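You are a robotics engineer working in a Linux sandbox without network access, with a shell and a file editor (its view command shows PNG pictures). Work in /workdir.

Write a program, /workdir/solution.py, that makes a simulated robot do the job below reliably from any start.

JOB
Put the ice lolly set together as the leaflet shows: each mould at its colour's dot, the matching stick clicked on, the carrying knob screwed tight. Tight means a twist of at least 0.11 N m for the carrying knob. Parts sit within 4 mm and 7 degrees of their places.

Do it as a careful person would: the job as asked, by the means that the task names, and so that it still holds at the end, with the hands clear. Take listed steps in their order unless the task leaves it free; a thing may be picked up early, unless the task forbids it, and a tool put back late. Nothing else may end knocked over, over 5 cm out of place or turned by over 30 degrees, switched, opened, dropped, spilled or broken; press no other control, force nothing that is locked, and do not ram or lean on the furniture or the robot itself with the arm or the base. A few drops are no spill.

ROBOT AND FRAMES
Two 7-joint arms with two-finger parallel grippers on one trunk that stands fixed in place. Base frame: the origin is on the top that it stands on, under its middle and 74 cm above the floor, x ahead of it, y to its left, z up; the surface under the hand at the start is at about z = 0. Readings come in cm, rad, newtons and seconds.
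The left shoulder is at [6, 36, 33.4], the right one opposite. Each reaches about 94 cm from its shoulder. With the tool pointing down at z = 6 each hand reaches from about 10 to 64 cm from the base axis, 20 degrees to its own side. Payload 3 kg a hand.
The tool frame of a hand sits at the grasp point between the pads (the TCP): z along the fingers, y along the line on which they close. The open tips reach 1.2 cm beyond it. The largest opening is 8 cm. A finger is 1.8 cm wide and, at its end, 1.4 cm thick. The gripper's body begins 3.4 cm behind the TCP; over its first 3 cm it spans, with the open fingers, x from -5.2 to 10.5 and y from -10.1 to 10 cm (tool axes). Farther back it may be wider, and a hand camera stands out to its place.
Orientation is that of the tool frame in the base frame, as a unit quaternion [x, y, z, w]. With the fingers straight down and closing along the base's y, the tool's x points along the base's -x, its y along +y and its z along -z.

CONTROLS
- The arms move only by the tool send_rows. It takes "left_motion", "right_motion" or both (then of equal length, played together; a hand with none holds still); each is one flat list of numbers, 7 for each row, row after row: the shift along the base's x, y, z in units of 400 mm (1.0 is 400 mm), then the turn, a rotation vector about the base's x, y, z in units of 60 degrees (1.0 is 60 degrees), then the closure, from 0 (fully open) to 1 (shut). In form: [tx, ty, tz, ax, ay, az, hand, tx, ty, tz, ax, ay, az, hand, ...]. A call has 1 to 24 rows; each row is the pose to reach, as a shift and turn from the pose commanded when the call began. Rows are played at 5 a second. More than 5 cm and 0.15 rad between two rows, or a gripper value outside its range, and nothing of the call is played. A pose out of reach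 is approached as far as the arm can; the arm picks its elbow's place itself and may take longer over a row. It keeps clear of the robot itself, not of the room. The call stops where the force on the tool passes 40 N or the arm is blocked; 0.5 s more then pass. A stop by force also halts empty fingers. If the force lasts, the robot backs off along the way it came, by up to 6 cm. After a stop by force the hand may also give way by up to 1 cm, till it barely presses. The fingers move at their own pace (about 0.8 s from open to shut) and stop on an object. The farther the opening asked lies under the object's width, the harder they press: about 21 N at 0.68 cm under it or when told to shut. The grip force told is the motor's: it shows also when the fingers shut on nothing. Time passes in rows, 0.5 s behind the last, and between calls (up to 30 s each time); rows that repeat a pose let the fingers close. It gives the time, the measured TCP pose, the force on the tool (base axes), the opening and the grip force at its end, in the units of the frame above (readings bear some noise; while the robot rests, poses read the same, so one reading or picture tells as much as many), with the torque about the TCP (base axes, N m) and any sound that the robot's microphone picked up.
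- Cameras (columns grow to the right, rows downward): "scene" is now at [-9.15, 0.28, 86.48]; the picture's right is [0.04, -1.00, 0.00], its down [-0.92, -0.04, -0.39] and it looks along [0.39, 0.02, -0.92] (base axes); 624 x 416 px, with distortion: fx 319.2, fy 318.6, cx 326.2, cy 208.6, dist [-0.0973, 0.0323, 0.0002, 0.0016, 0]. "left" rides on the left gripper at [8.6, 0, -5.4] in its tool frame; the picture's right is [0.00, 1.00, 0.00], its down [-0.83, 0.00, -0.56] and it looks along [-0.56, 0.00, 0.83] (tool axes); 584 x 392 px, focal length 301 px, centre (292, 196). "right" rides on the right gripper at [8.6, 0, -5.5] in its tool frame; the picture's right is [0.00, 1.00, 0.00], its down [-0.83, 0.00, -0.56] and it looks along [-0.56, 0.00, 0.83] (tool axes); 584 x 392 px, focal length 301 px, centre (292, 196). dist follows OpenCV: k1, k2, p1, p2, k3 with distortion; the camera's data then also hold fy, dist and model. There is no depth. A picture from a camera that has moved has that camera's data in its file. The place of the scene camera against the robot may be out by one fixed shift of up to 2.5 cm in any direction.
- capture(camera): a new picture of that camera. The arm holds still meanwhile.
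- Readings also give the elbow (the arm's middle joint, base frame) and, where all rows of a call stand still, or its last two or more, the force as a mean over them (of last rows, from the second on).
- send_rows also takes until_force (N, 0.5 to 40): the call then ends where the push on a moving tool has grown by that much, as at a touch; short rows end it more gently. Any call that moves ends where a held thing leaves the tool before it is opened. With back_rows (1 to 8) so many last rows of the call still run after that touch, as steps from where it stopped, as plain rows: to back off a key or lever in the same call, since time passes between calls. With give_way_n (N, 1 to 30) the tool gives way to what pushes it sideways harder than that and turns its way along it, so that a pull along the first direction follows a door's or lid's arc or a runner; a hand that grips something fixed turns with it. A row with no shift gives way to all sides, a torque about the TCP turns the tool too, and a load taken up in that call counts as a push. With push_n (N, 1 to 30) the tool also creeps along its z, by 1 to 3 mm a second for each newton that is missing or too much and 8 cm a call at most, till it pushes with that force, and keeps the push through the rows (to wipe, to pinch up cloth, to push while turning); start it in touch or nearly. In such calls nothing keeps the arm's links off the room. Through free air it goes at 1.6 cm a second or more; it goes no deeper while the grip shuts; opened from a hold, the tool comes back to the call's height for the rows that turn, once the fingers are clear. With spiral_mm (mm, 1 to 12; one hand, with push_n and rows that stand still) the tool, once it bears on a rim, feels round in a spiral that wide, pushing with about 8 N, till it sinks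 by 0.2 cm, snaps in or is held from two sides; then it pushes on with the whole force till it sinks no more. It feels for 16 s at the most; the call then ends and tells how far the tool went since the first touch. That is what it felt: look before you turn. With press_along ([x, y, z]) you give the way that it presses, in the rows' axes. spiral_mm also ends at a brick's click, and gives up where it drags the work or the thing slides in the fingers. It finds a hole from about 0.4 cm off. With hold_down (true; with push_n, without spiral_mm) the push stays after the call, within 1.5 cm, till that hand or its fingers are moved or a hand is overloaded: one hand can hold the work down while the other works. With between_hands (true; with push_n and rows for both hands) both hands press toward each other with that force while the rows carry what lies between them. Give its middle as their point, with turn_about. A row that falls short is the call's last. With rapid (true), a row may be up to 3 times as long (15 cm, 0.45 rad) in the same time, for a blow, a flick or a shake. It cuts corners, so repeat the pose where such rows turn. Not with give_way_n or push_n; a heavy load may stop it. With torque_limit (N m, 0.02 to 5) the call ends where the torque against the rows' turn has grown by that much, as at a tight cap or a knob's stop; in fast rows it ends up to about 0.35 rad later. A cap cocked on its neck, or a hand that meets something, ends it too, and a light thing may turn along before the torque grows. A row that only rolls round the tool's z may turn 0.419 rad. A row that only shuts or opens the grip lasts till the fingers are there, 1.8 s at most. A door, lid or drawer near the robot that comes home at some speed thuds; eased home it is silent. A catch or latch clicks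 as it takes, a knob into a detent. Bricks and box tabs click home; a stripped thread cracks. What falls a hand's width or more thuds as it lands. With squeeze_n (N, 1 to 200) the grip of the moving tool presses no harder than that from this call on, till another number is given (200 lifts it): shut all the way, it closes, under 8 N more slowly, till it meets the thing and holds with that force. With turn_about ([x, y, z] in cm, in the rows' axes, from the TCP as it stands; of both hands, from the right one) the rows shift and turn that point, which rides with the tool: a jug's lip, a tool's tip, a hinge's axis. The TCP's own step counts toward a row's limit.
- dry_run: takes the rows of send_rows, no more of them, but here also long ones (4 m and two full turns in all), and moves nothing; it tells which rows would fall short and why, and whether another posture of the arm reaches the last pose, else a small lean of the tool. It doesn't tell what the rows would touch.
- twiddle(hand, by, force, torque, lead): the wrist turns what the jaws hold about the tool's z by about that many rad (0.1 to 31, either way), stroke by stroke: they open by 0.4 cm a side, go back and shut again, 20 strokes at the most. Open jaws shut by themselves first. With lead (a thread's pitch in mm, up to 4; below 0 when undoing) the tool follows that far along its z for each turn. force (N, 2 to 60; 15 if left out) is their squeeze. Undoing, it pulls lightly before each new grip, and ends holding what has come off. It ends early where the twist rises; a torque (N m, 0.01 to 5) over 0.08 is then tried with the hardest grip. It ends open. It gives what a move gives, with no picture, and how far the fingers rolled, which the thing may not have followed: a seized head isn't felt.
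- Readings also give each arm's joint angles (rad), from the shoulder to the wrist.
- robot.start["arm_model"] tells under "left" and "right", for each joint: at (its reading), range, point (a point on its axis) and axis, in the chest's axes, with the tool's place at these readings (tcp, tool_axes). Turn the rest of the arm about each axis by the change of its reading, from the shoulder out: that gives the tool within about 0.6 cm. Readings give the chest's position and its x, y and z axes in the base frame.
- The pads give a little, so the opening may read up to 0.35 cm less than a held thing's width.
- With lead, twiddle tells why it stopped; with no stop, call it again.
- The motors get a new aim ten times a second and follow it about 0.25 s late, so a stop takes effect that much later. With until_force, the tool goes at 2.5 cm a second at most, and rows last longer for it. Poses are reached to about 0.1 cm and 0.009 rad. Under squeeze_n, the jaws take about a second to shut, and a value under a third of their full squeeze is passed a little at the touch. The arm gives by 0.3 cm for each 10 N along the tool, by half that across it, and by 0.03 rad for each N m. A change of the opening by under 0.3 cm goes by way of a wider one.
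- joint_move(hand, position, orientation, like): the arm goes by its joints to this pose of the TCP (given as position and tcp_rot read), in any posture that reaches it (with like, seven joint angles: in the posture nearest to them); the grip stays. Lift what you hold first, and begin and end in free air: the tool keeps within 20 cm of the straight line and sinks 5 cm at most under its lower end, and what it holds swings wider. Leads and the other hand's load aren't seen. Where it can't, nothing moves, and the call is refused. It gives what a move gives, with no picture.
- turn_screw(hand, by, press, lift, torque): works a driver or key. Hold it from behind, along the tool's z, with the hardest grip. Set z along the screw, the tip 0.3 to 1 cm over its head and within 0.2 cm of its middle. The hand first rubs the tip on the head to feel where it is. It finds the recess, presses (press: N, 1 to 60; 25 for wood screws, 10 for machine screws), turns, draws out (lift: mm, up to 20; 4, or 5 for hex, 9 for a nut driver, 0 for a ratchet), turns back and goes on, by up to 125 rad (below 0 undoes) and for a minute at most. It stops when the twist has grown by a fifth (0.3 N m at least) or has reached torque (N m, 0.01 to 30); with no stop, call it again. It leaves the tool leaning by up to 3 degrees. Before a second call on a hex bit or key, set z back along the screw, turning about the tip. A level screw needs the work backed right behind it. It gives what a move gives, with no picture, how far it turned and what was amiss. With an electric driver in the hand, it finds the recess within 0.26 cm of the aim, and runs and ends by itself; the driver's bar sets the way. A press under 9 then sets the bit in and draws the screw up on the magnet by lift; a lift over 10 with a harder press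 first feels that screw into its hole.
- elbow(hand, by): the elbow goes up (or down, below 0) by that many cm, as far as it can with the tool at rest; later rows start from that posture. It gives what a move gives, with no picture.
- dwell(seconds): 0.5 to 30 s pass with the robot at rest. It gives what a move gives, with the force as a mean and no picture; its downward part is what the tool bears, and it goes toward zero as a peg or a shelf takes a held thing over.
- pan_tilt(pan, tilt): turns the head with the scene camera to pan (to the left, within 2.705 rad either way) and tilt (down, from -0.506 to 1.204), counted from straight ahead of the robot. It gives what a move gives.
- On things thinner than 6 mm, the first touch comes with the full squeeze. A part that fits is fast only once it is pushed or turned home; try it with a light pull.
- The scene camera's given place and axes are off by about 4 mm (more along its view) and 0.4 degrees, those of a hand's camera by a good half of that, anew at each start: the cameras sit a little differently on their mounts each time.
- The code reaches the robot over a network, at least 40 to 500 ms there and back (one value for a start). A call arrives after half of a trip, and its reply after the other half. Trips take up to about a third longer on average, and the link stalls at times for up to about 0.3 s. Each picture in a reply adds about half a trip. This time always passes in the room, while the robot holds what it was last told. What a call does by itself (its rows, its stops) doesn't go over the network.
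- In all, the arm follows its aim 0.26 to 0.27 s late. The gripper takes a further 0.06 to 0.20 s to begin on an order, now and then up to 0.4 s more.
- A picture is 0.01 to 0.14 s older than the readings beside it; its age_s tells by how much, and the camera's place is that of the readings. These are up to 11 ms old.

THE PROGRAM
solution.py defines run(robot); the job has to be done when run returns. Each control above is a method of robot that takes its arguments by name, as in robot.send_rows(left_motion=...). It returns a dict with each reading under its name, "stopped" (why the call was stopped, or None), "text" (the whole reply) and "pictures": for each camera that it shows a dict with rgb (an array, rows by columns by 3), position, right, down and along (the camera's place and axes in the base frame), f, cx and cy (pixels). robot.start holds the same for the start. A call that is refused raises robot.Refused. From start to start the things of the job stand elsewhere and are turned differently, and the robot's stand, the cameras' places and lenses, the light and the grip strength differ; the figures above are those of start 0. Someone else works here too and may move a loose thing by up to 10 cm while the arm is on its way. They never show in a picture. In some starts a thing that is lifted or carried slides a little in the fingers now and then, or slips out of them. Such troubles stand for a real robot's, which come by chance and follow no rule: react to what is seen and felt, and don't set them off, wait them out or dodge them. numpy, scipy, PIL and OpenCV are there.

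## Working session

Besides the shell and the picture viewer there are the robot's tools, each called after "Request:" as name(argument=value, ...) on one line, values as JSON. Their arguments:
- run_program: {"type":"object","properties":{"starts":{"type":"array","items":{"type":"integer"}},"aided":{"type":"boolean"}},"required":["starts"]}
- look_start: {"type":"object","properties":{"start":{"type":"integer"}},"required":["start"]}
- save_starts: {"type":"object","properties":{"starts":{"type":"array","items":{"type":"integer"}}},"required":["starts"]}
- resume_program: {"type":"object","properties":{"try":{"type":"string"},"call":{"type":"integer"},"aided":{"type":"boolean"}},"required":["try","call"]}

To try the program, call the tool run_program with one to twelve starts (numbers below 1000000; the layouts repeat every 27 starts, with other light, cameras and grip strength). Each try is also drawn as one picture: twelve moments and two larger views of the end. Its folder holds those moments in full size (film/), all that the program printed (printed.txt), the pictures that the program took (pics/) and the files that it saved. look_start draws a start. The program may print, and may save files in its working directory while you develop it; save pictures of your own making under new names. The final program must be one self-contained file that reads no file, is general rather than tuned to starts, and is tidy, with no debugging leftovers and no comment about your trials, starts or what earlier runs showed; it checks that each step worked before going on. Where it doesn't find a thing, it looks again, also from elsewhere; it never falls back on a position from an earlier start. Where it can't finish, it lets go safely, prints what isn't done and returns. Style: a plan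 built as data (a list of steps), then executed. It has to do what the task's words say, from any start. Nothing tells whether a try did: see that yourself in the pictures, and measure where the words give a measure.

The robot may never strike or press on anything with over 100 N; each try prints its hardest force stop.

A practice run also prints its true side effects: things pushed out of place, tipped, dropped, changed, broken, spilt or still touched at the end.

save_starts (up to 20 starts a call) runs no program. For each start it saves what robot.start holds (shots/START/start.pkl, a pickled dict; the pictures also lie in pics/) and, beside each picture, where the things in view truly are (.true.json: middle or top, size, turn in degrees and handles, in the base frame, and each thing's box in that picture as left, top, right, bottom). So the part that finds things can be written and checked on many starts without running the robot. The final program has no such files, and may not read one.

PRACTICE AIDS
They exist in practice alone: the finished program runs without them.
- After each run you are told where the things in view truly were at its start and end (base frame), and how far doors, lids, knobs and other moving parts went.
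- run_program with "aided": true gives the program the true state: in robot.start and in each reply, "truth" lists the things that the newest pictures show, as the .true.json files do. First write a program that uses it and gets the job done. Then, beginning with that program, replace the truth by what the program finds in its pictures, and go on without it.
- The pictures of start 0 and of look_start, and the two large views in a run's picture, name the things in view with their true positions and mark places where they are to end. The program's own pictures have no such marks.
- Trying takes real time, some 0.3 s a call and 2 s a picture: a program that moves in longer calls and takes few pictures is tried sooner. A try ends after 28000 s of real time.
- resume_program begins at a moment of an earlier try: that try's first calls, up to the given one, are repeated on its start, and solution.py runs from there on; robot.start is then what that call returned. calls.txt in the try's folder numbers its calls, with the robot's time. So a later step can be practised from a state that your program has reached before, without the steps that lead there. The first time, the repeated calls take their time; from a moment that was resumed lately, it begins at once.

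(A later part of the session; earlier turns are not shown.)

View /workdir/runs/027_start546/film.png

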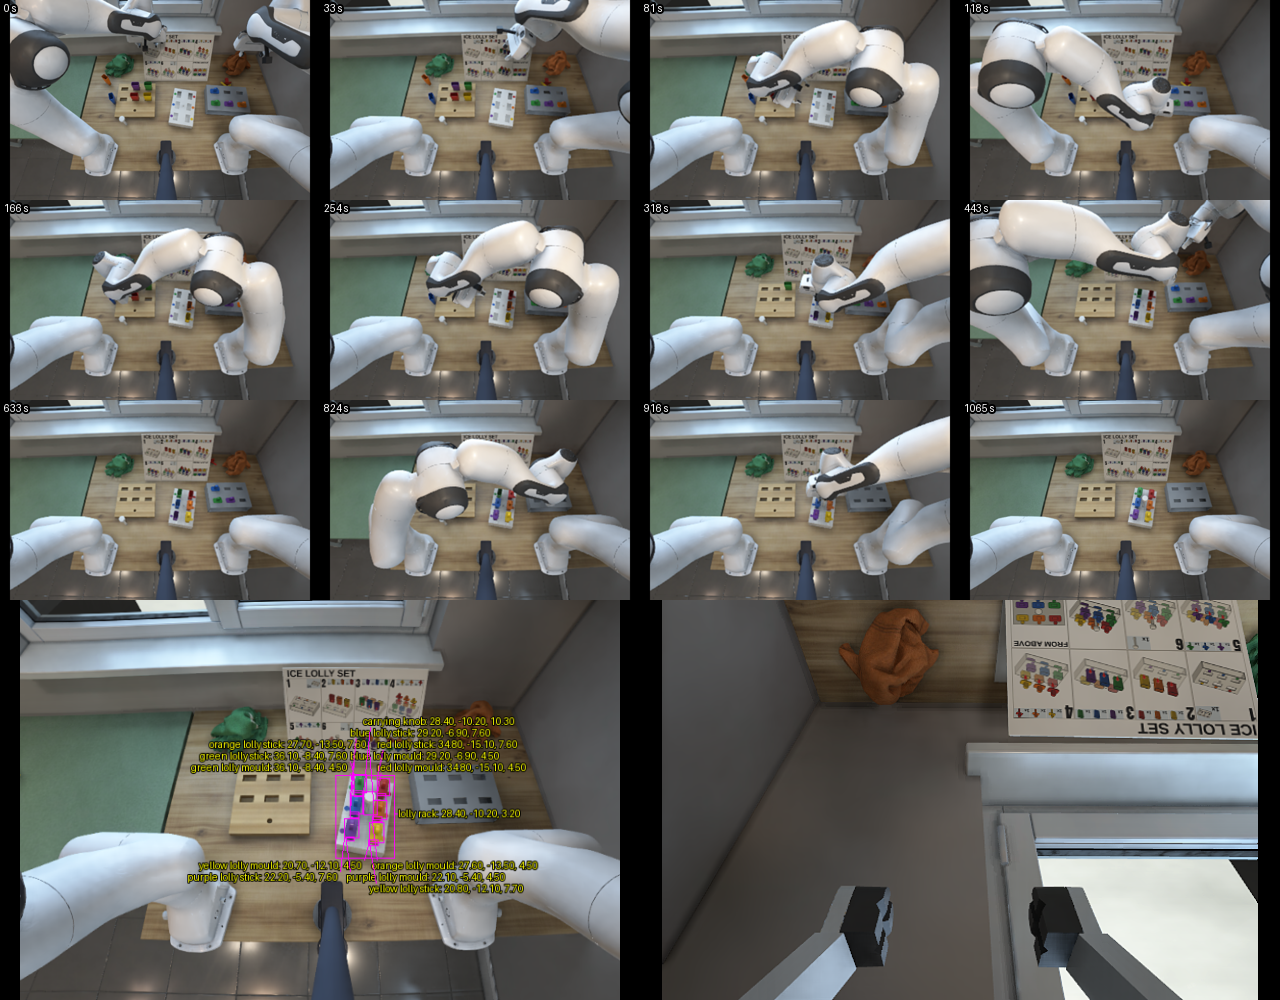

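```bash
cd /workdir && ls && wc -l src/*.py
```

```text
build.py
core.py
dev.txt
pics
py
runs
shots
solution.py
src
src_021
src_022
src_025
src_027
start0
tools
view
    12 src/00_head.py
   190 src/10_geometry.py
   147 src/20_arm.py
   165 src/30_space.py
   129 src/40_things.py
   259 src/45_vision.py
   283 src/50_finding.py
   113 src/55_scene.py
   182 src/60_robot.py
   280 src/65_planning.py
   227 src/70_looking.py
   354 src/80_handling.py
    54 src/90_plan.py
  2395 total
```

```bash
cd /workdir && cat src/80_handling.py
```

```text
# ----------------------------------------------------------------------------
# Handling the parts.
# ----------------------------------------------------------------------------

TOUCH, SLIDING_PUSH = 3.0, 12.0

# How far above its seat a part meets the rim if it is off, and how far below that it is surely in;
# with how many newtons it feels for its way in, and is pushed home; how far apart the tries are;
# how near its seat it counts as put there.
Fitting = namedtuple("Fitting", "entry sink feel push hop near")
FITTINGS = {MOULD: Fitting(4.6, 1.2, 2.5, 5, 0.28, 0.6), STICK: Fitting(0.55, 0.25, 8, 14, 0.32, 1.1),
            KNOB: Fitting(0.45, 0.25, 2.5, 4, 0.17, 0.9)}
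HOPS = np.concatenate([[0 * EX], ring(1, 0, 6)[[0, 3, 1, 4, 2, 5]], ring(1.9, 0, 12)[np.arange(12) * 5 % 12]])

KNOB_GRIP, KNOB_WIDTH, KNOB_FLATS = 4.55, 3.05, np.pi / 6
THREAD_PITCH, SCREWED_DOWN = 0.125, 10.3
TIGHT = 0.2


class Worker:
    def __init__(self, link):
        self.scene = Scene(link.start)
        self.robot = Robot(link, self.scene)
        self.eyes, self.planner = Eyes(self.robot), Planner(self.robot)

    def get_ready(self):
        """Takes both hands up and back, clear of whatever may stand on the table."""
        for hand in self.robot.hands:
            up = raised(hand.aim, max(0, 36 - hand.aim[2, 3]))
            self.robot.glide(hand, up, step=4)
            if up[0, 3] > 52:
                self.robot.glide(hand, shift(52 - up[0, 3], 0, 2) @ up, step=4)
            self.robot.rest(hand)

    def get_ready_for(self, part):
        for hand in self.robot.hands:
            if hand.load not in (None, part):
                self.put_down(hand)
        if self.scene.outdated:
            self.eyes.survey(OVERVIEW)

    def let_go(self, hand):
        """Opens the fingers and draws them back."""
        hand.load = None
        self.robot.jaws(hand, hand.release)
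        self.robot.glide(hand, backed(hand.aim, HOVER))

    def take(self, hand, part, grip, part_pose):
        """Goes in from hovering and shuts the fingers on a part; backs out if that fails."""
        robot, tool = self.robot, part_pose @ grip.tool
        hand.release = grip.opening
        robot.glide(hand, backed(tool, HOVER))
        robot.glide(hand, tool, step=0.8, until_force=TOUCH)
        if length(hand.lag(tool)) > 0.45:
            self.let_go(hand)
            raise Trouble("the fingers did not get all the way in")
        off = difference(np.eye(4), inverse(hand.tool) @ tool) * [1, 0, 1, 0, 1, 0]
        robot.jaws(hand, 0)
        if hand.opening < EMPTY:
            self.let_go(hand)
            raise self.eyes.lose_track(part)
        hand.load, hand.held = part, nudged(np.eye(4), off) @ inverse(grips_of(part.shape).tool[grip.number])

    def plan_pick(self, part):
        self.eyes.locate(part)
        return self.planner.pick(part)

    def pick_up(self, part):
        """Picks a part up, after making room where it is hemmed in.  Gives the hand."""
        pick = self.plan_pick(part)
        for _ in range(5):
            if not self.make_room(part, pick.cost + 1.5 * len(part.failed_grips)):
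                break
            pick = self.plan_pick(part)
        if pick.hand is None:
            part.views, part.match = [], 0.0
            raise Trouble("there is no grip that an arm can reach")
        self.lift(part, pick)
        return pick.hand

    def make_room(self, part, cost):
        """Slides the stand or lays a part aside, if that is worth it against a pick of that cost."""
        scene, alone = self.scene, cost
        if cost < AWKWARD:
            return False
        if scene.lying_near(part):
            with scene.supposing(scene.lying_near(part)):
                alone = self.planner.pick(part).cost
        by, in_the_way = self.planner.clearing(part, alone)
        if by is not None and not in_the_way:
            self.slide_stand(by)
            return True
        if by is None and alone + CLEARING_COST < cost:
            in_the_way = scene.lying_near(part)
        picks = {other: self.plan_pick(other) for other in in_the_way}
        other = min(picks, key=lambda other: picks[other].cost, default=None)
        if other is None or picks[other].cost >= cost:
            return False
        self.lift(other, picks[other])
        self.put_down(picks[other].hand)
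        return True

    def slide_stand(self, by):
        """Slides the stand under two spread fingertips, and looks where everything is then."""
        robot, stand, sliding = self.robot, self.scene.stand, self.planner.sliding(by)
        if sliding is None:
            raise NoWay("no arm gets at the stand")
        hand, posture, tool = sliding
        stand.home = stand.pose[:3, 3] if stand.home is None else stand.home
        robot.jaws(hand, WIDEST)
        robot.go(hand, posture, raised(tool, HOVER))
        if robot.glide(hand, raised(tool, 1), until_force=TOUCH):
            self.press(hand, 2, TOUCH)
            shares = np.concatenate([np.zeros(4), np.linspace(0, 1, 18), np.ones(2)])
            robot.rows(hand, shift(np.outer(shares, by)) @ hand.aim, push_n=SLIDING_PUSH)
            self.scene.move_stand(-hand.lag(tool) * [1, 1, 0])
        robot.glide(hand, raised(hand.aim, HOVER))
        self.eyes.survey(OVERVIEW)

    def slide_back(self, stand):
        self.get_ready_for(stand)
        if stand.pose is None:
            raise self.eyes.lose_track(stand)
        self.slide_stand(stand.home - stand.pose[:3, 3])

    def lift(self, part, pick):
        robot, hand, grip = self.robot, pick.hand, pick.grip
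        part.failed_grips.append(part.pose @ grip.tool)
        robot.jaws(hand, grip.opening)
        robot.go(hand, pick.posture, backed(part.pose @ grip.tool, HOVER))
        self.eyes.confirm(hand, part)
        if self.planner.surroundings(part)[0].gap(gripper(grip.opening).at(part.pose @ grip.tool)) < -0.1:
            raise Trouble("there is less room than it seemed")
        for stirred in self.scene.lying_near(part) + [part]:
            stirred.views = []
        self.take(hand, part, grip, part.pose)
        start = hand.aim
        part.forget()
        for by in pick.way_out:
            if not robot.glide(hand, shift(by) @ start, step=0.8, until_force=10):
                self.scene.outdated = True
                self.let_go(hand)
                raise Trouble("it did not come away")
        part.failed_grips, part.was_pressed = [], False

    def hold_over_table(self, hand):
        """Takes a hand, with its fingers down, above a bare spot of the table."""
        spots = lattice(np.arange(18, 57, 4), np.arange(-48, self.scene.left - 10, 4), [3])
        room = (self.scene.solids() + self.scene.feet)[1:].nearest(spots)
        cost = 0.01 * length(spots - hand.tool[:3, 3]) - 0.5 * room.clip(0, 13)
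        some = np.argsort(cost)[:40]
        tools = (shift(spots[some])[:, None] @ turn(1, np.pi) @ turn(2, np.arange(6) * np.pi / 3)).reshape(-1, 4, 4)
        q, effort = self.planner.reach(hand, np.stack([tools, raised(tools, 12)], 1))
        best = (effort + np.repeat(cost[some], 6)).argmin()
        if effort[best] == np.inf:
            raise NoWay("there is no bare spot within reach")
        self.robot.go(hand, q[best], raised(tools[best], 12))

    def check_load(self, hand, views=None):
        """Measures how the load lies in the fingers; gives it up if that cannot be made out."""
        seen = self.eyes.inspect(hand, views or [self.robot.picture(hand, hand.load)])
        if is_missing(seen, FAINT if hand.load.shape is KNOB else 0.45):
            self.put_down(hand)
            raise Trouble("it is not in the fingers as it should be")

    def put_down(self, hand):
        """Lays the load on a bare spot of the table."""
        self.hold_over_table(hand)
        self.robot.glide(hand, raised(hand.aim, 1.6 - hand.aim[2, 3]), step=0.6, until_force=TOUCH - 1)
        hand.load.pose, hand.release = hand.tool @ hand.held, min(hand.opening + 2.5, WIDEST)
        self.let_go(hand)

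    def pass_over(self, giver):
        """Gives the load to the other hand, which takes it in a better grip."""
        robot, taker, part = self.robot, self.robot.other(giver), giver.load
        grip, giver_posture, giver_tool, taker_posture, taker_tool = self.planner.passing(giver, giver.release)
        robot.jaws(taker, grip.opening)
        robot.go(giver, giver_posture, giver_tool)
        robot.travel(taker, taker_posture, taker_tool)
        self.check_load(giver, [robot.picture(hand, part) for hand in (giver, taker)])
        tool = giver.tool @ giver.held @ grip.tool
        if gripper(giver.release).at(giver.tool).gap(gripper(grip.opening).at(tool)) < 0.2:
            raise Trouble("it has slid in the fingers")
        self.take(taker, part, grip, giver.tool @ giver.held)
        self.let_go(giver)
        return taker

    def bring(self, part):
        """Brings a part above its seat in a grip that can set it in; gives the hand and that seat."""
        hand = self.robot.holder(part)
        if hand:
            self.hold_over_table(hand)
        else:
            hand = self.pick_up(part)
        for _ in range(4):
            self.check_load(hand)
            (cost,), (posture,), (seat,) = self.planner.settings(hand, part, inverse(hand.held)[None], [hand.release])
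            if cost < 2.5 * PASSING_COST:
                self.robot.go(hand, posture, raised(self.scene.rack.pose @ seat @ inverse(hand.held), RISE))
                return hand, seat
            hand = self.pass_over(hand)
        raise Trouble("no grip was found to set it in with")

    def lower(self, hand, seat):
        """Lowers the load into its seat and pushes it home; comes back up if it does not go in."""
        robot = self.robot
        view = robot.picture(hand, hand.load)
        seen = self.eyes.inspect(hand, [view], may_pivot=False)
        target = self.eyes.find_seat(hand, view, seat)
        goal = target @ inverse(hand.held)
        if is_missing(seen, FAINT) or self.scene.in_rack().gap(gripper(hand.release).at(goal)) < 0.1:
            raise Trouble("it has slid in the fingers")
        robot.glide(hand, raised(goal, RISE))
        if hand.load.shape is KNOB:
            goal = self.feel_for_stud(hand, goal)
        if not (self.find_way_in(hand, goal) and self.push_home(hand, goal)):
            robot.glide(hand, raised(hand.aim, goal[2, 3] + RISE - hand.aim[2, 3]))
            raise Trouble("it did not go into its seat")
        return target

    def feel_for_stud(self, hand, goal):
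        """Touches the stud's top with the rim of the knob's foot; gives the goal at its true height."""
        fitting = FITTINGS[KNOB]
        above = shift(0.5 * unit(goal[:3, 1] * [1, 1, 0]) + (fitting.entry + 0.7) * EZ) @ goal
        self.robot.glide(hand, above, step=0.4, until_force=fitting.feel + 2)
        self.robot.glide(hand, raised(above, -1.4), step=0.15, until_force=fitting.feel)
        error = -hand.lag(goal)[2] - fitting.entry
        self.robot.glide(hand, raised(hand.aim, 0.6 if abs(error) < 0.5 else RISE))
        if abs(error) >= 0.5:
            raise Trouble("the stud was not felt where it should be")
        return raised(goal, error)

    def find_way_in(self, hand, goal):
        """Feels for the opening, hop by hop around where it was seen; tells whether the load is in it."""
        robot, fitting = self.robot, FITTINGS[hand.load.shape]
        across = unit(goal[:3, 1] * [1, 1, 0])
        for offset in fitting.hop * HOPS @ [np.cross(across, EZ), across, EZ]:
            above = shift(offset + (fitting.entry + 0.5) * EZ) @ goal
            if not robot.glide(hand, above, step=0.4, until_force=fitting.feel + 2):
                return False
            robot.glide(hand, raised(above, -0.95 - fitting.sink), step=0.15, until_force=fitting.feel)
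            if self.clicked() or -hand.lag(goal)[2] < fitting.entry - fitting.sink:
                return True
        return False

    def clicked(self):
        return any("snap" in sound for sound in self.robot.sounds)

    def press(self, hand, depth, force):
        self.robot.glide(hand, raised(hand.aim, -depth), step=0.25, until_force=force)

    def push_home(self, hand, goal):
        """Pushes the load down; tells whether it has got to its seat."""
        fitting = FITTINGS[hand.load.shape]
        if not self.clicked():
            self.press(hand, hand.aim[2, 3] - goal[2, 3] + 0.8, fitting.push)
        if hand.load.shape is STICK and not self.clicked():
            # With the pads loose, the fingertips press on the lid and the stick can right itself.
            self.robot.jaws(hand, hand.opening + 0.45)
            self.press(hand, 2.2, fitting.push)
            return True
        if hand.load.shape is KNOB:
            axis = shift((hand.aim @ hand.held)[:3, 3])
            started = axis @ turn(2, -min(0.8, hand.room_to_roll()[1] - 0.05)) @ inverse(axis) @ hand.aim
            self.robot.glide(hand, raised(started, -0.15))
        return self.clicked() or abs(hand.lag(goal)[2]) < 0.45

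    def hover_over(self, part, height, opening):
        """Brings a hand, with its fingers down, above a point on the axis of a part on the rack."""
        hand, posture, tool = self.planner.from_above(part, part.pose[:3, 3] + height * EZ)
        self.robot.jaws(hand, opening)
        self.robot.go(hand, posture, tool)
        self.eyes.find_rack_again([self.robot.picture(hand)], self.scene.in_rack() + part.solids())
        return hand

    def press_on_top(self, hand, part, force):
        """Presses on an upright part with the fingers shut, and so feels how high it stands."""
        reach = part.shape.points[:, 2].max() + FINGERTIP
        top = shift(part.pose[:3, 3] + reach * EZ) @ frame_along(-EZ, hand.aim[:3, 0])
        self.robot.jaws(hand, 0)
        self.robot.glide(hand, raised(top, 1.2), until_force=TOUCH)
        self.press(hand, 2.5, force)
        part.pose = raised(part.pose, -hand.lag(top)[2])
        self.robot.glide(hand, raised(hand.aim, HOVER))

    def is_at_seat(self, part):
        if self.robot.holder(part) or part.was_pressed:
            return False
        self.eyes.locate(part)
        return self.scene.off_seat(part, part.pose) < FITTINGS[part.shape].near

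    def set_in(self, part):
        """Sets a mould into the rack, clicks a stick onto its mould, or starts the knob on its thread."""
        self.get_ready_for(part)
        self.robot.sounds.clear()
        if not self.is_at_seat(part):
            hand, seat = self.bring(part)
            self.robot.sounds.clear()
            part.pose, part.match = self.lower(hand, seat), 1.0
            self.let_go(hand)
            if not self.clicked() and not self.eyes.sits_right(part, [self.robot.picture(hand)]):
                raise self.eyes.lose_track(part)
        if part.shape is STICK and not self.clicked():
            part.was_pressed = True
            self.press_on_top(self.hover_over(part, 6, 0), part, FITTINGS[STICK].push)
            if not self.clicked() and abs(part.pose[2, 3] - part.seat[2, 3]) > 0.25:
                raise self.eyes.lose_track(part)
        part.is_set, part.was_pressed = True, False

    def tighten(self, knob):
        """Turns the knob until the twist stops two strokes running, then feels that it is down."""
        robot, stops = self.robot, 0
        self.get_ready_for(knob)
        hand = self.hover_over(knob, KNOB_GRIP, KNOB_WIDTH + 1.5)
        hand.release = KNOB_WIDTH + 1.5
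        for _ in range(16):
            head = shift(knob.pose[:3, 3] + KNOB_GRIP * EZ)
            robot.roll(hand, -max(0, (hand.room_to_roll()[0] - 0.2) // KNOB_FLATS) * KNOB_FLATS)
            if robot.glide(hand, head @ frame_along(-EZ, hand.aim[:3, 0]), step=0.8, until_force=TOUCH):
                robot.jaws(hand, 0)
            if abs(hand.opening - KNOB_WIDTH) > 0.25:
                self.let_go(hand)
                knob.is_set = False
                raise self.eyes.lose_track(knob)
            stops = stops + 1 if self.stroke(hand, knob) else 0
            if stops == 2:
                break
            robot.jaws(hand, hand.release)
        self.let_go(hand)
        self.press_on_top(hand, knob, TOUCH)
        knob.is_tight = stops == 2 and abs(knob.pose[2, 3] - SCREWED_DOWN) < 0.25
        if not knob.is_tight:
            raise Trouble("it is not screwed down yet")

    def stroke(self, hand, knob):
        """Turns the knob as far as the wrist goes; tells whether the twist of a tight knob ended that.

        A push holds the light rack still meanwhile.
        """
        robot, before = self.robot, hand.q[6]
        angle = hand.room_to_roll()[1] - 0.4
        robot.glide(hand, raised(hand.aim, -0.3))
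        robot.roll(hand, angle, 0.08 + THREAD_PITCH * angle / (2 * np.pi), torque_limit=TIGHT)
        height = knob.pose[2, 3] - THREAD_PITCH * abs(hand.q[6] - before) / (2 * np.pi)
        knob.pose = raised(knob.pose, max(height, SCREWED_DOWN) - knob.pose[2, 3])
        return "torque" in robot.stopped

    def withdraw(self):
        """Lays down whatever is still held and takes the hands away."""
        for hand in self.robot.hands:
            with contextlib.suppress(Trouble):
                if hand.load:
                    self.put_down(hand)
                self.robot.rest(hand)
```

```bash
cd /workdir && cat src/00_head.py src/65_planning.py src/90_plan.py
```

```text
"""Puts the ice lolly set together: six moulds, six sticks and the carrying knob."""

import contextlib
import functools
import itertools
from collections import namedtuple

import cv2
import numpy as np
from scipy import ndimage
from scipy.sparse.csgraph import dijkstra
from scipy.spatial.transform import Rotation
# ----------------------------------------------------------------------------
# Choosing grips.  Costs are in no unit: 0 is as easy as can be, 2 is about
# the bother of passing a part to the other hand.
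# ----------------------------------------------------------------------------

HOVER, RISE, FINGERTIP = 5.0, 8.0, 1.2
PASSING_COST, CLEARING_COST, AWKWARD = 2.0, 3.0, 7.0
MEETING_PLACES = np.array([(34, -12, 26), (34, 12, 26), (38, 0, 36)], float)

# Where a shape may be held: the point, the axis along which the fingers close, the width
# there, the cost, and by how many degrees the pads may be askew and still get a hold.
GRIP_SITES = {
    MOULD: [((0, 0, 3.6), EY, 2.5, 0.0, 30), ((0, 0, 3.6), EX, 4.5, 0.6, 15),
            ((0, 0, -1.6), EY, 2.15, 0.2, 30), ((0, 0, -1.6), EX, 4.15, 0.3, 15)],
    STICK: [((0, 0, 3.3), EY, 1.2, 0.0, 45), ((0, 0, 3.1), EX, 2.2, 0.7, 30),
            ((0, 0, -2.0), EY, 0.3, 0.1, 45), ((0, 0, -3.4), EY, 0.3, 0.2, 45),
            ((0, 0, -2.0), EX, 1.2, 0.3, 30), ((0, 0, -3.4), EX, 1.2, 0.4, 30),
            ((0, 0, 1.1), EY, 3.2, 1.5, 15), ((0, 0, 1.1), EX, 5.4, 1.5, 15),
            ((-2.25, 0, 0.8), EZ, 1.0, 1.0, 30), ((2.25, 0, 0.8), EZ, 1.0, 1.0, 30),
            ((0, -1.35, 1.1), EZ, 0.4, 0.5, 45), ((0, 1.35, 1.1), EZ, 0.4, 0.5, 45)],
    KNOB: [((0, 0, 4.4), EY, 3.1, 0.0, 0), ((0, 0, 0.3), EY, 1.2, 0.2, 45), ((0, 0, -2.3), EY, 1.2, 0.3, 45)]}

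# tool is in the part's frame; short is how far the TCP stays back from the point that is held.
GRIP = np.dtype([("tool", float, (4, 4)), ("width", float), ("opening", float), ("short", float),
                 ("cost", float), ("play", float), ("number", int)])

# The hand hovers in that posture; way_out holds the shifts that free the part.
Pick = namedtuple("Pick", "cost hand grip posture way_out", defaults=[None] * 4)


def swept(tool, opening):
    """The gripper on its way in to a pose."""
    return [gripper(opening).at(backed(tool, by)) for by in (0, HOVER / 2, HOVER)]


def least_gap(solids, sweep):
    return np.min([solids.gap(boxes, 1.5) for boxes in sweep], 0)


def tightness(gap, least=0.1):
    return np.where(gap < least, np.inf, 2.5 * np.maximum(0.8 - gap, 0))


@functools.cache
def grips_of(shape):
    """All the grips with the pads flat on a shape."""
    grips = []
    for point, axis, width, cost, play in GRIP_SITES[shape]:
        ahead = EX if axis is EZ else -EZ
        site = pose(np.stack([np.cross(axis, ahead), axis, ahead], -1), point)
        for pitch, flip, short in itertools.product(np.radians(np.arange(0, 360, 15)), (0, np.pi), (0, 0.5, 0.9)):
            tool = backed(site @ turn(1, pitch) @ turn(2, flip), short)
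            if least_gap(shape.boxes, swept(tool, width + 1.4) + [gripper(width + 0.3).at(tool)]) > 0.05:
                for spin in np.radians(np.arange(0, 180, 30) if shape.is_round else [0]):
                    grips.append((turn(2, spin) @ tool, width, width + 1.4, short, cost + 1.6 * short,
                                  np.radians(play + 1), len(grips)))
    return np.array(grips, GRIP).view(np.recarray)


@functools.cache
def askew_grips(shape):
    """The grips, and the same turned a little off.  Closing the pads squares the part up again."""
    spins = np.concatenate([[0 * EX]] + [ring(np.radians(15 * k), 0, 4 + 4 * k)[:, [0, 2, 1]] for k in (1, 2, 3)])
    number, which = np.nonzero(length(spins) < grips_of(shape).play[:, None])
    grips, angle = grips_of(shape)[number], length(spins[which])
    contact = shift(np.outer(grips.short, EZ))
    grips.tool = grips.tool @ contact @ pose(rotation_of(spins[which])) @ inverse(contact)
    grips.opening = np.minimum(grips.opening + 2.2 * angle, WIDEST - 0.1)
    grips.cost += 2.2 * angle / np.sqrt(grips.play)
    return grips


@functools.cache
def room_for(shape, number):
    """Which grips leave room for the other hand to take the grip of that number."""
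    grips = grips_of(shape)
    return least_gap(joined(swept(grips.tool[number], grips.opening[number])), swept(grips.tool, grips.opening)) > 0.8


class Planner:
    def __init__(self, robot):
        self.robot, self.scene = robot, robot.scene

    def reach(self, hand, paths, without=(), other_at=RESTING):
        q, cost = self.robot.space(hand, GRIPPER_BODY, other_at, without).reach(paths)
        return q, np.where(hand.unbarred(q), cost, np.inf)

    def settings(self, hand, part, grips, openings):
        """For each grip: the cost of setting the part in, the posture above its seat, and that seat."""
        count = 6 if part.shape.is_round else 2
        seats = part.seat @ turn(2, np.arange(count) * 2 * np.pi / count)
        tools = (self.scene.rack.pose @ seats @ grips[:, None]).reshape(-1, 4, 4)
        lean = np.arccos(np.clip(-tools[:, 2, 2], -1, 1))
        cost = np.where(lean < (0.4 if part.shape.is_round else 1.1), lean + lean ** 2, np.inf)
        near = self.scene.solids([part]).near(tools[0, :3, 3], 35)
        some = np.flatnonzero(cost < np.inf)
        opening = np.repeat(openings, count)[some]
        sweep = swept(tools[some], opening) + [gripper(opening).at(raised(tools[some], by)) for by in (2, RISE / 2)]
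        cost[some] += tightness(least_gap(near, sweep), 0.25)
        some, q = np.flatnonzero(cost < np.inf), np.zeros((len(tools), 7))
        q[some], effort = self.reach(hand, np.stack([backed(tools[some], HOVER), tools[some],
                                                     raised(tools[some], RISE)], 1), [part])
        cost[some] += effort
        best = cost.reshape(-1, count).argmin(1)
        rows = np.arange(len(grips)) * count + best
        return cost[rows], q[rows], seats[best]

    def onward(self, part):
        """For each hand: what it would cost to get the part to its seat from each of its grips."""
        grips = grips_of(part.shape)
        deep = grips[(grips.short < 0.6) & (grips.cost < 1.0)]
        setting = {hand: self.settings(hand, part, deep.tool, deep.opening)[0] for hand in self.robot.hands}
        costs = {}
        for hand, own in setting.items():
            others = setting[self.robot.other(hand)] + deep.cost
            cost = np.full(len(grips), (own + deep.cost).min() + 2.5 * PASSING_COST)
            cost[deep.number] = np.minimum(cost[deep.number], own)
            for k in np.argsort(others)[:10]:
                cost = np.minimum(cost, np.where(room_for(part.shape, deep.number[k]), others[k] + PASSING_COST, np.inf))
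            costs[hand] = cost
        return costs

    def surroundings(self, part):
        """What the fingers must not touch near a part, and the parts that lie about."""
        lying = [other for other in self.scene.parts.values() if other.lies() and other is not part]
        hard = self.scene.solids(lying + [part, self.scene.heaps]) + self.scene.feet
        return hard.near(part.pose[:3, 3], 35), joined(other.solids() for other in lying)

    def way_out(self, part, hard):
        """The shifts that free a part: out of its holder, or from under what overhangs it."""
        if not part.lies():
            return np.outer((0.25, RISE / 2, RISE), part.pose[:3, 2])
        asides = np.concatenate([[0 * EX]] + [ring(by, 0.25) for by in (2, 4, 7, 10)])
        ways = np.stack([asides, asides + 2.5 * EZ, asides + 5.5 * EZ], 1)
        on_the_way = np.concatenate([ways[:, :1] / 2 + 0.3 * EZ, ways + 0.3 * EZ, ways + 1.5 * EZ], 1)
        moved = part.shape.boxes.at(shift(on_the_way) @ part.pose)
        gaps = np.minimum(hard.gap(moved).min(1), -0.3)
        if self.scene.stand.pose is not None and part.pose[2, 3] < STAND_TOP - 1:
            gaps += np.minimum(ABOVE_STAND.at(self.scene.stand.pose).gap(moved)[:, -1], 0)
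        return ways[(gaps - 0.05 * length(asides)).argmax()]

    def pick(self, part):
        """The best way to pick a part up; its cost is infinite if there is none."""
        hard, lying = self.surroundings(part)
        way_out, onward = self.way_out(part, hard), self.onward(part)
        best = self.pick_along(part, way_out, hard, lying, onward)
        if best.cost == np.inf and part.lies():
            return self.pick_along(part, way_out[:-1], hard, lying, onward)
        return best

    def pick_along(self, part, way_out, hard, lying, onward):
        grips = askew_grips(part.shape)
        tools = part.pose @ grips.tool
        cost = grips.cost + 0.4 * (1 + tools[:, 2, 2])
        if part.is_in_holder():
            # Pads that close askew would turn the holder along with the part.
            cost += 3 * (grips.cost - grips_of(part.shape).cost[grips.number])
        for failed in part.failed_grips:
            distance, angle = apart(tools, failed)
            cost += 1.5 * np.exp(-(distance / 2) ** 2 - (angle / 0.5) ** 2)
        hope = cost + np.minimum(*onward.values())[grips.number]
        hope[(tools[:, 2, 2] > 0.1) | (apply(tools, SHUT_GRIPPER.T[:, :3, 3])[..., 2].min(-1) < 0.5)] = np.inf
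        best = Pick(np.inf)
        for some in batches(np.argsort(hope), 150):
            if hope[some[0]] >= best.cost - 0.1:
                break
            crowding = self.crowding(part, grips[some], hard, lying, way_out)
            for hand in self.robot.hands:
                total = cost[some] + crowding + onward[hand][grips.number[some]]
                few = np.argsort(total)[:min(50, np.sum(total < best.cost))]
                paths = [shift(by) @ tools[some[few]] for by in way_out[::-1]] + [backed(tools[some[few]], HOVER)]
                q, effort = self.reach(hand, np.stack(paths, 1), [part, self.scene.heaps])
                if len(few) and (total[few] + effort).min() < best.cost:
                    k = (total[few] + effort).argmin()
                    best = Pick(total[few[k]] + effort[k], hand, grips[some[few[k]]], q[k], way_out)
        return best

    def crowding(self, part, grips, hard, lying, way_out):
        """For each grip: the cost of too little room and of a poor view.

        At a price, the gripper may brush a part that lies beside, or dent a heap of cloth.
        """
        tools, heaps = part.pose @ grips.tool, self.scene.heaps
        cost = tightness(hard.gap(gripper(grips.opening).at(tools), 1.5))
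        some = cost < np.inf
        if some.any():
            sweep = swept(tools[some], grips.opening[some])
            carried = [gripper(grips.width[some]).at(shift(by) @ tools[some]) for by in way_out]
            points = apply(part.pose, probes(part.shape)[0])
            eyes = (backed(tools[some], HOVER) @ CAMERA_MOUNT)[:, :3, 3]
            beside = least_gap(lying, sweep)
            cost[some] = (tightness(least_gap(hard, sweep + carried)) + tightness(least_gap(heaps, sweep + carried), -2)
                          + tightness(beside, -0.8) + 3 * (beside < -0.1)
                          + np.where(least_gap(part.solids(), sweep) < 0.05, np.inf, 0)
                          + [1.5 * (hard + lying + heaps).hides(eye, points).mean() for eye in eyes])
        return cost

    def clearing(self, part, worth):
        """The shift of the stand that best frees a part for less than that is worth, or None.

        With it come the parts that lie in the stand's way.
        """
        scene, stand, best = self.scene, self.scene.stand, (None, [])
        if stand.pose is None or stand.solids().nearest(part.pose[:3, 3]) > 15:
            return best
        lying = [other for other in scene.parts.values() if other.lies() and other is not part]
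        fixed = (scene.solids(scene.on_stand() + lying + [stand]) + scene.feet)[1:]
        for far, side in itertools.product((4, 8, 11), range(4)):
            facing, (ahead, across) = stand.pose @ turn(2, side * np.pi / 2), np.roll(STAND_HALF, side)
            by, path = far * facing[:3, 0], Boxes.spanning((ahead, ahead + far, -across, across, 0.5, 11)).at(facing)
            in_the_way = [other for other in lying if other.solids().gap(path) < 0.3]
            price = CLEARING_COST + 0.2 * far + PASSING_COST * len(in_the_way)
            helps = part in scene.on_stand() or by @ (part.pose - stand.pose)[:3, 3] < 0
            if helps and price < worth and fixed.gap(path) > 0.3 and self.sliding(by):
                with scene.supposing(scene.lying_near(part) + in_the_way):
                    scene.move_stand(by)
                    cost = self.pick(part).cost + price
                if cost < worth:
                    worth, best = cost, (by, in_the_way)
        return best

    def sliding(self, by):
        """The best hand to slide the stand with, its posture to hover in and its pose on the stand; or None."""
        scene, stand = self.scene, self.scene.stand
        lean, flip, _ = lattice((0, -0.2, 0.2, -0.4, 0.4), (0, np.pi), [0]).T
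        tips = shift(stand.pose[:3, 3] + STAND_TOP * EZ) @ frame_along(-EZ, stand.pose[:3, 1])
        tools, options = backed(tips @ turn(1, lean) @ turn(2, flip), FINGERTIP), []
        gaps = [scene.solids(without + [stand]).gap(gripper(WIDEST).at(T), 1.5)
                for without, T in (([], tools), (scene.on_stand(), shift(by) @ tools))]
        paths = np.stack([raised(shift(by) @ tools, HOVER), shift(by) @ tools, tools, raised(tools, HOVER)], 1)
        for hand in self.robot.hands:
            q, effort = self.reach(hand, paths, scene.on_stand())
            options += zip(tightness(np.minimum(*gaps)) + 2 * np.abs(lean) + effort, [hand] * len(q), q, tools)
        best = min(options, key=lambda option: option[0])
        return best[1:] if best[0] < np.inf else None

    def from_above(self, part, point):
        """The best hand to come straight down on a point with, and the posture and pose to hover in."""
        tools = shift(point) @ turn(1, np.pi) @ turn(2, np.arange(12) * np.pi / 6)
        options = []
        for hand in self.robot.hands:
            q, cost = self.reach(hand, np.stack([tools, backed(tools, HOVER)], 1), [part])
            options += zip(cost + 0.1 * length(q - hand.q), [hand] * len(q), q, backed(tools, HOVER))
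        best = min(options, key=lambda option: option[0])
        if best[0] == np.inf:
            raise NoWay("no arm reaches it from above")
        return best[1:]

    def passing(self, giver, opening):
        """The other hand's best grip on the giver's load, and both postures and tool poses to meet in."""
        taker, part = self.robot.other(giver), giver.load
        grips = grips_of(part.shape)
        gap = least_gap(joined(swept(inverse(giver.held), opening)), swept(grips.tool, grips.opening))
        cost = grips.cost + self.onward(part)[taker] + np.where(gap < 0.4, np.inf, 0.6 * np.maximum(2 - gap, 0))
        for k in np.argsort(cost)[:min(6, np.sum(cost < np.inf))]:
            meeting = self.meeting(giver, taker, grips[k])
            if meeting:
                return (grips[k],) + meeting
        raise Trouble("the hands cannot meet")

    def meeting(self, giver, taker, grip):
        turns = frame_along(sphere_points(60), EX)[:, None] @ turn(2, np.arange(10) * np.pi / 5)
        places = (shift(MEETING_PLACES)[:, None, None] @ turns).reshape(-1, 4, 4)
        giving, taking = places @ inverse(giver.held), places @ grip.tool
        ease = sum(tools[:, :3, 2] @ [0.1, -0.6 * np.sign(hand.arm.shoulder[1]), -0.8]
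                   for hand, tools in ((giver, giving), (taker, taking)))
        some = np.argsort(-ease)[:120]
        giving, taking = giving[some], taking[some]
        q_giver, giver_cost = self.reach(giver, np.stack([backed(giving, HOVER), giving], 1), other_at=None)
        q_taker, taker_cost = self.reach(taker, np.stack([taking, backed(taking, HOVER)], 1), other_at=None)
        cost = giver_cost + taker_cost + 0.02 * giving[:, 2, 3]
        for k in np.argsort(cost)[:30]:
            if cost[k] == np.inf:
                break
            close = taker.arm.follow(q_taker[k], taking[k])[0]
            space = Space(taker.arm, GRIPPER_BODY, GRIPPER_BODY.at(giving[k]), giver.arm.balls(giver.arm.frames(q_giver[k])))
            if (space.clearance(np.array([q_taker[k], close])).min() > 0.3
                    and self.robot.space(giver, giver.carried()).clearance(q_giver[k, None]) > TRAVEL_MARGIN):
                return q_giver[k], giving[k], q_taker[k], backed(taking[k], HOVER)
        return None
# ----------------------------------------------------------------------------
# The job.
# ----------------------------------------------------------------------------

# A step works on a thing till that thing has the state named; first the parts in needs have to be set.
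# The steps of one stage are those of one picture on the leaflet.
Step = namedtuple("Step", "stage text action thing state needs")

ROWS = (("yellow", "orange", "red"), ("purple", "blue", "green"))
PLAN = ([Step(2 + row, f"set the {colour} mould at its dot", Worker.set_in, f"{colour} mould", "is_set", [])
         for row, colours in enumerate(ROWS) for colour in colours]
        + [Step(4 + row, f"click the {colour} stick on", Worker.set_in, f"{colour} stick", "is_set", [f"{colour} mould"])
           for row, colours in enumerate(ROWS) for colour in colours]
        + [Step(6, "start the carrying knob on its stud", Worker.set_in, "knob", "is_set", []),
           Step(6, "screw the carrying knob tight", Worker.tighten, "knob", "is_tight", ["knob"]),
           Step(7, "slide the drying stand back to its place", Worker.slide_back, "stand", "is_home", [])])
ATTEMPTS, PASSES, ROUNDS = 4, 2, 3


def is_done(step, things):
    return getattr(things[step.thing], step.state)


def attempt(text, worker, action, *arguments):
    """Whatever goes wrong is reported and the work goes on; after a surprise, with a new look round."""
    try:
        action(*arguments)
    except Exception as trouble:
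        worker.scene.outdated |= not isinstance(trouble, Trouble)
        print(f"Trying to {text}: {trouble}.")


def carry_out(step, worker):
    """Tries a step until it has been seen to work."""
    things = worker.scene.things
    for _ in range(ATTEMPTS):
        if not is_done(step, things) and all(things[name].is_set for name in step.needs):
            attempt(step.text, worker, step.action, worker, things[step.thing])


def run(robot):
    worker = Worker(robot)
    attempt("get ready", worker, worker.get_ready)
    for _ in range(ROUNDS):
        for _, steps in itertools.groupby(PLAN, lambda step: step.stage):
            for step in list(steps) * PASSES:
                carry_out(step, worker)
        attempt("free the hands", worker, worker.withdraw)
        attempt("look the set over", worker, worker.eyes.review)
        undone = [step.text for step in PLAN if not is_done(step, worker.scene.things)]
        if not undone:
            break
    attempt("take the hands away", worker, worker.withdraw)
    print("Not done: " + "; ".join(undone) + "." if undone else "The lolly set is put together.")
```

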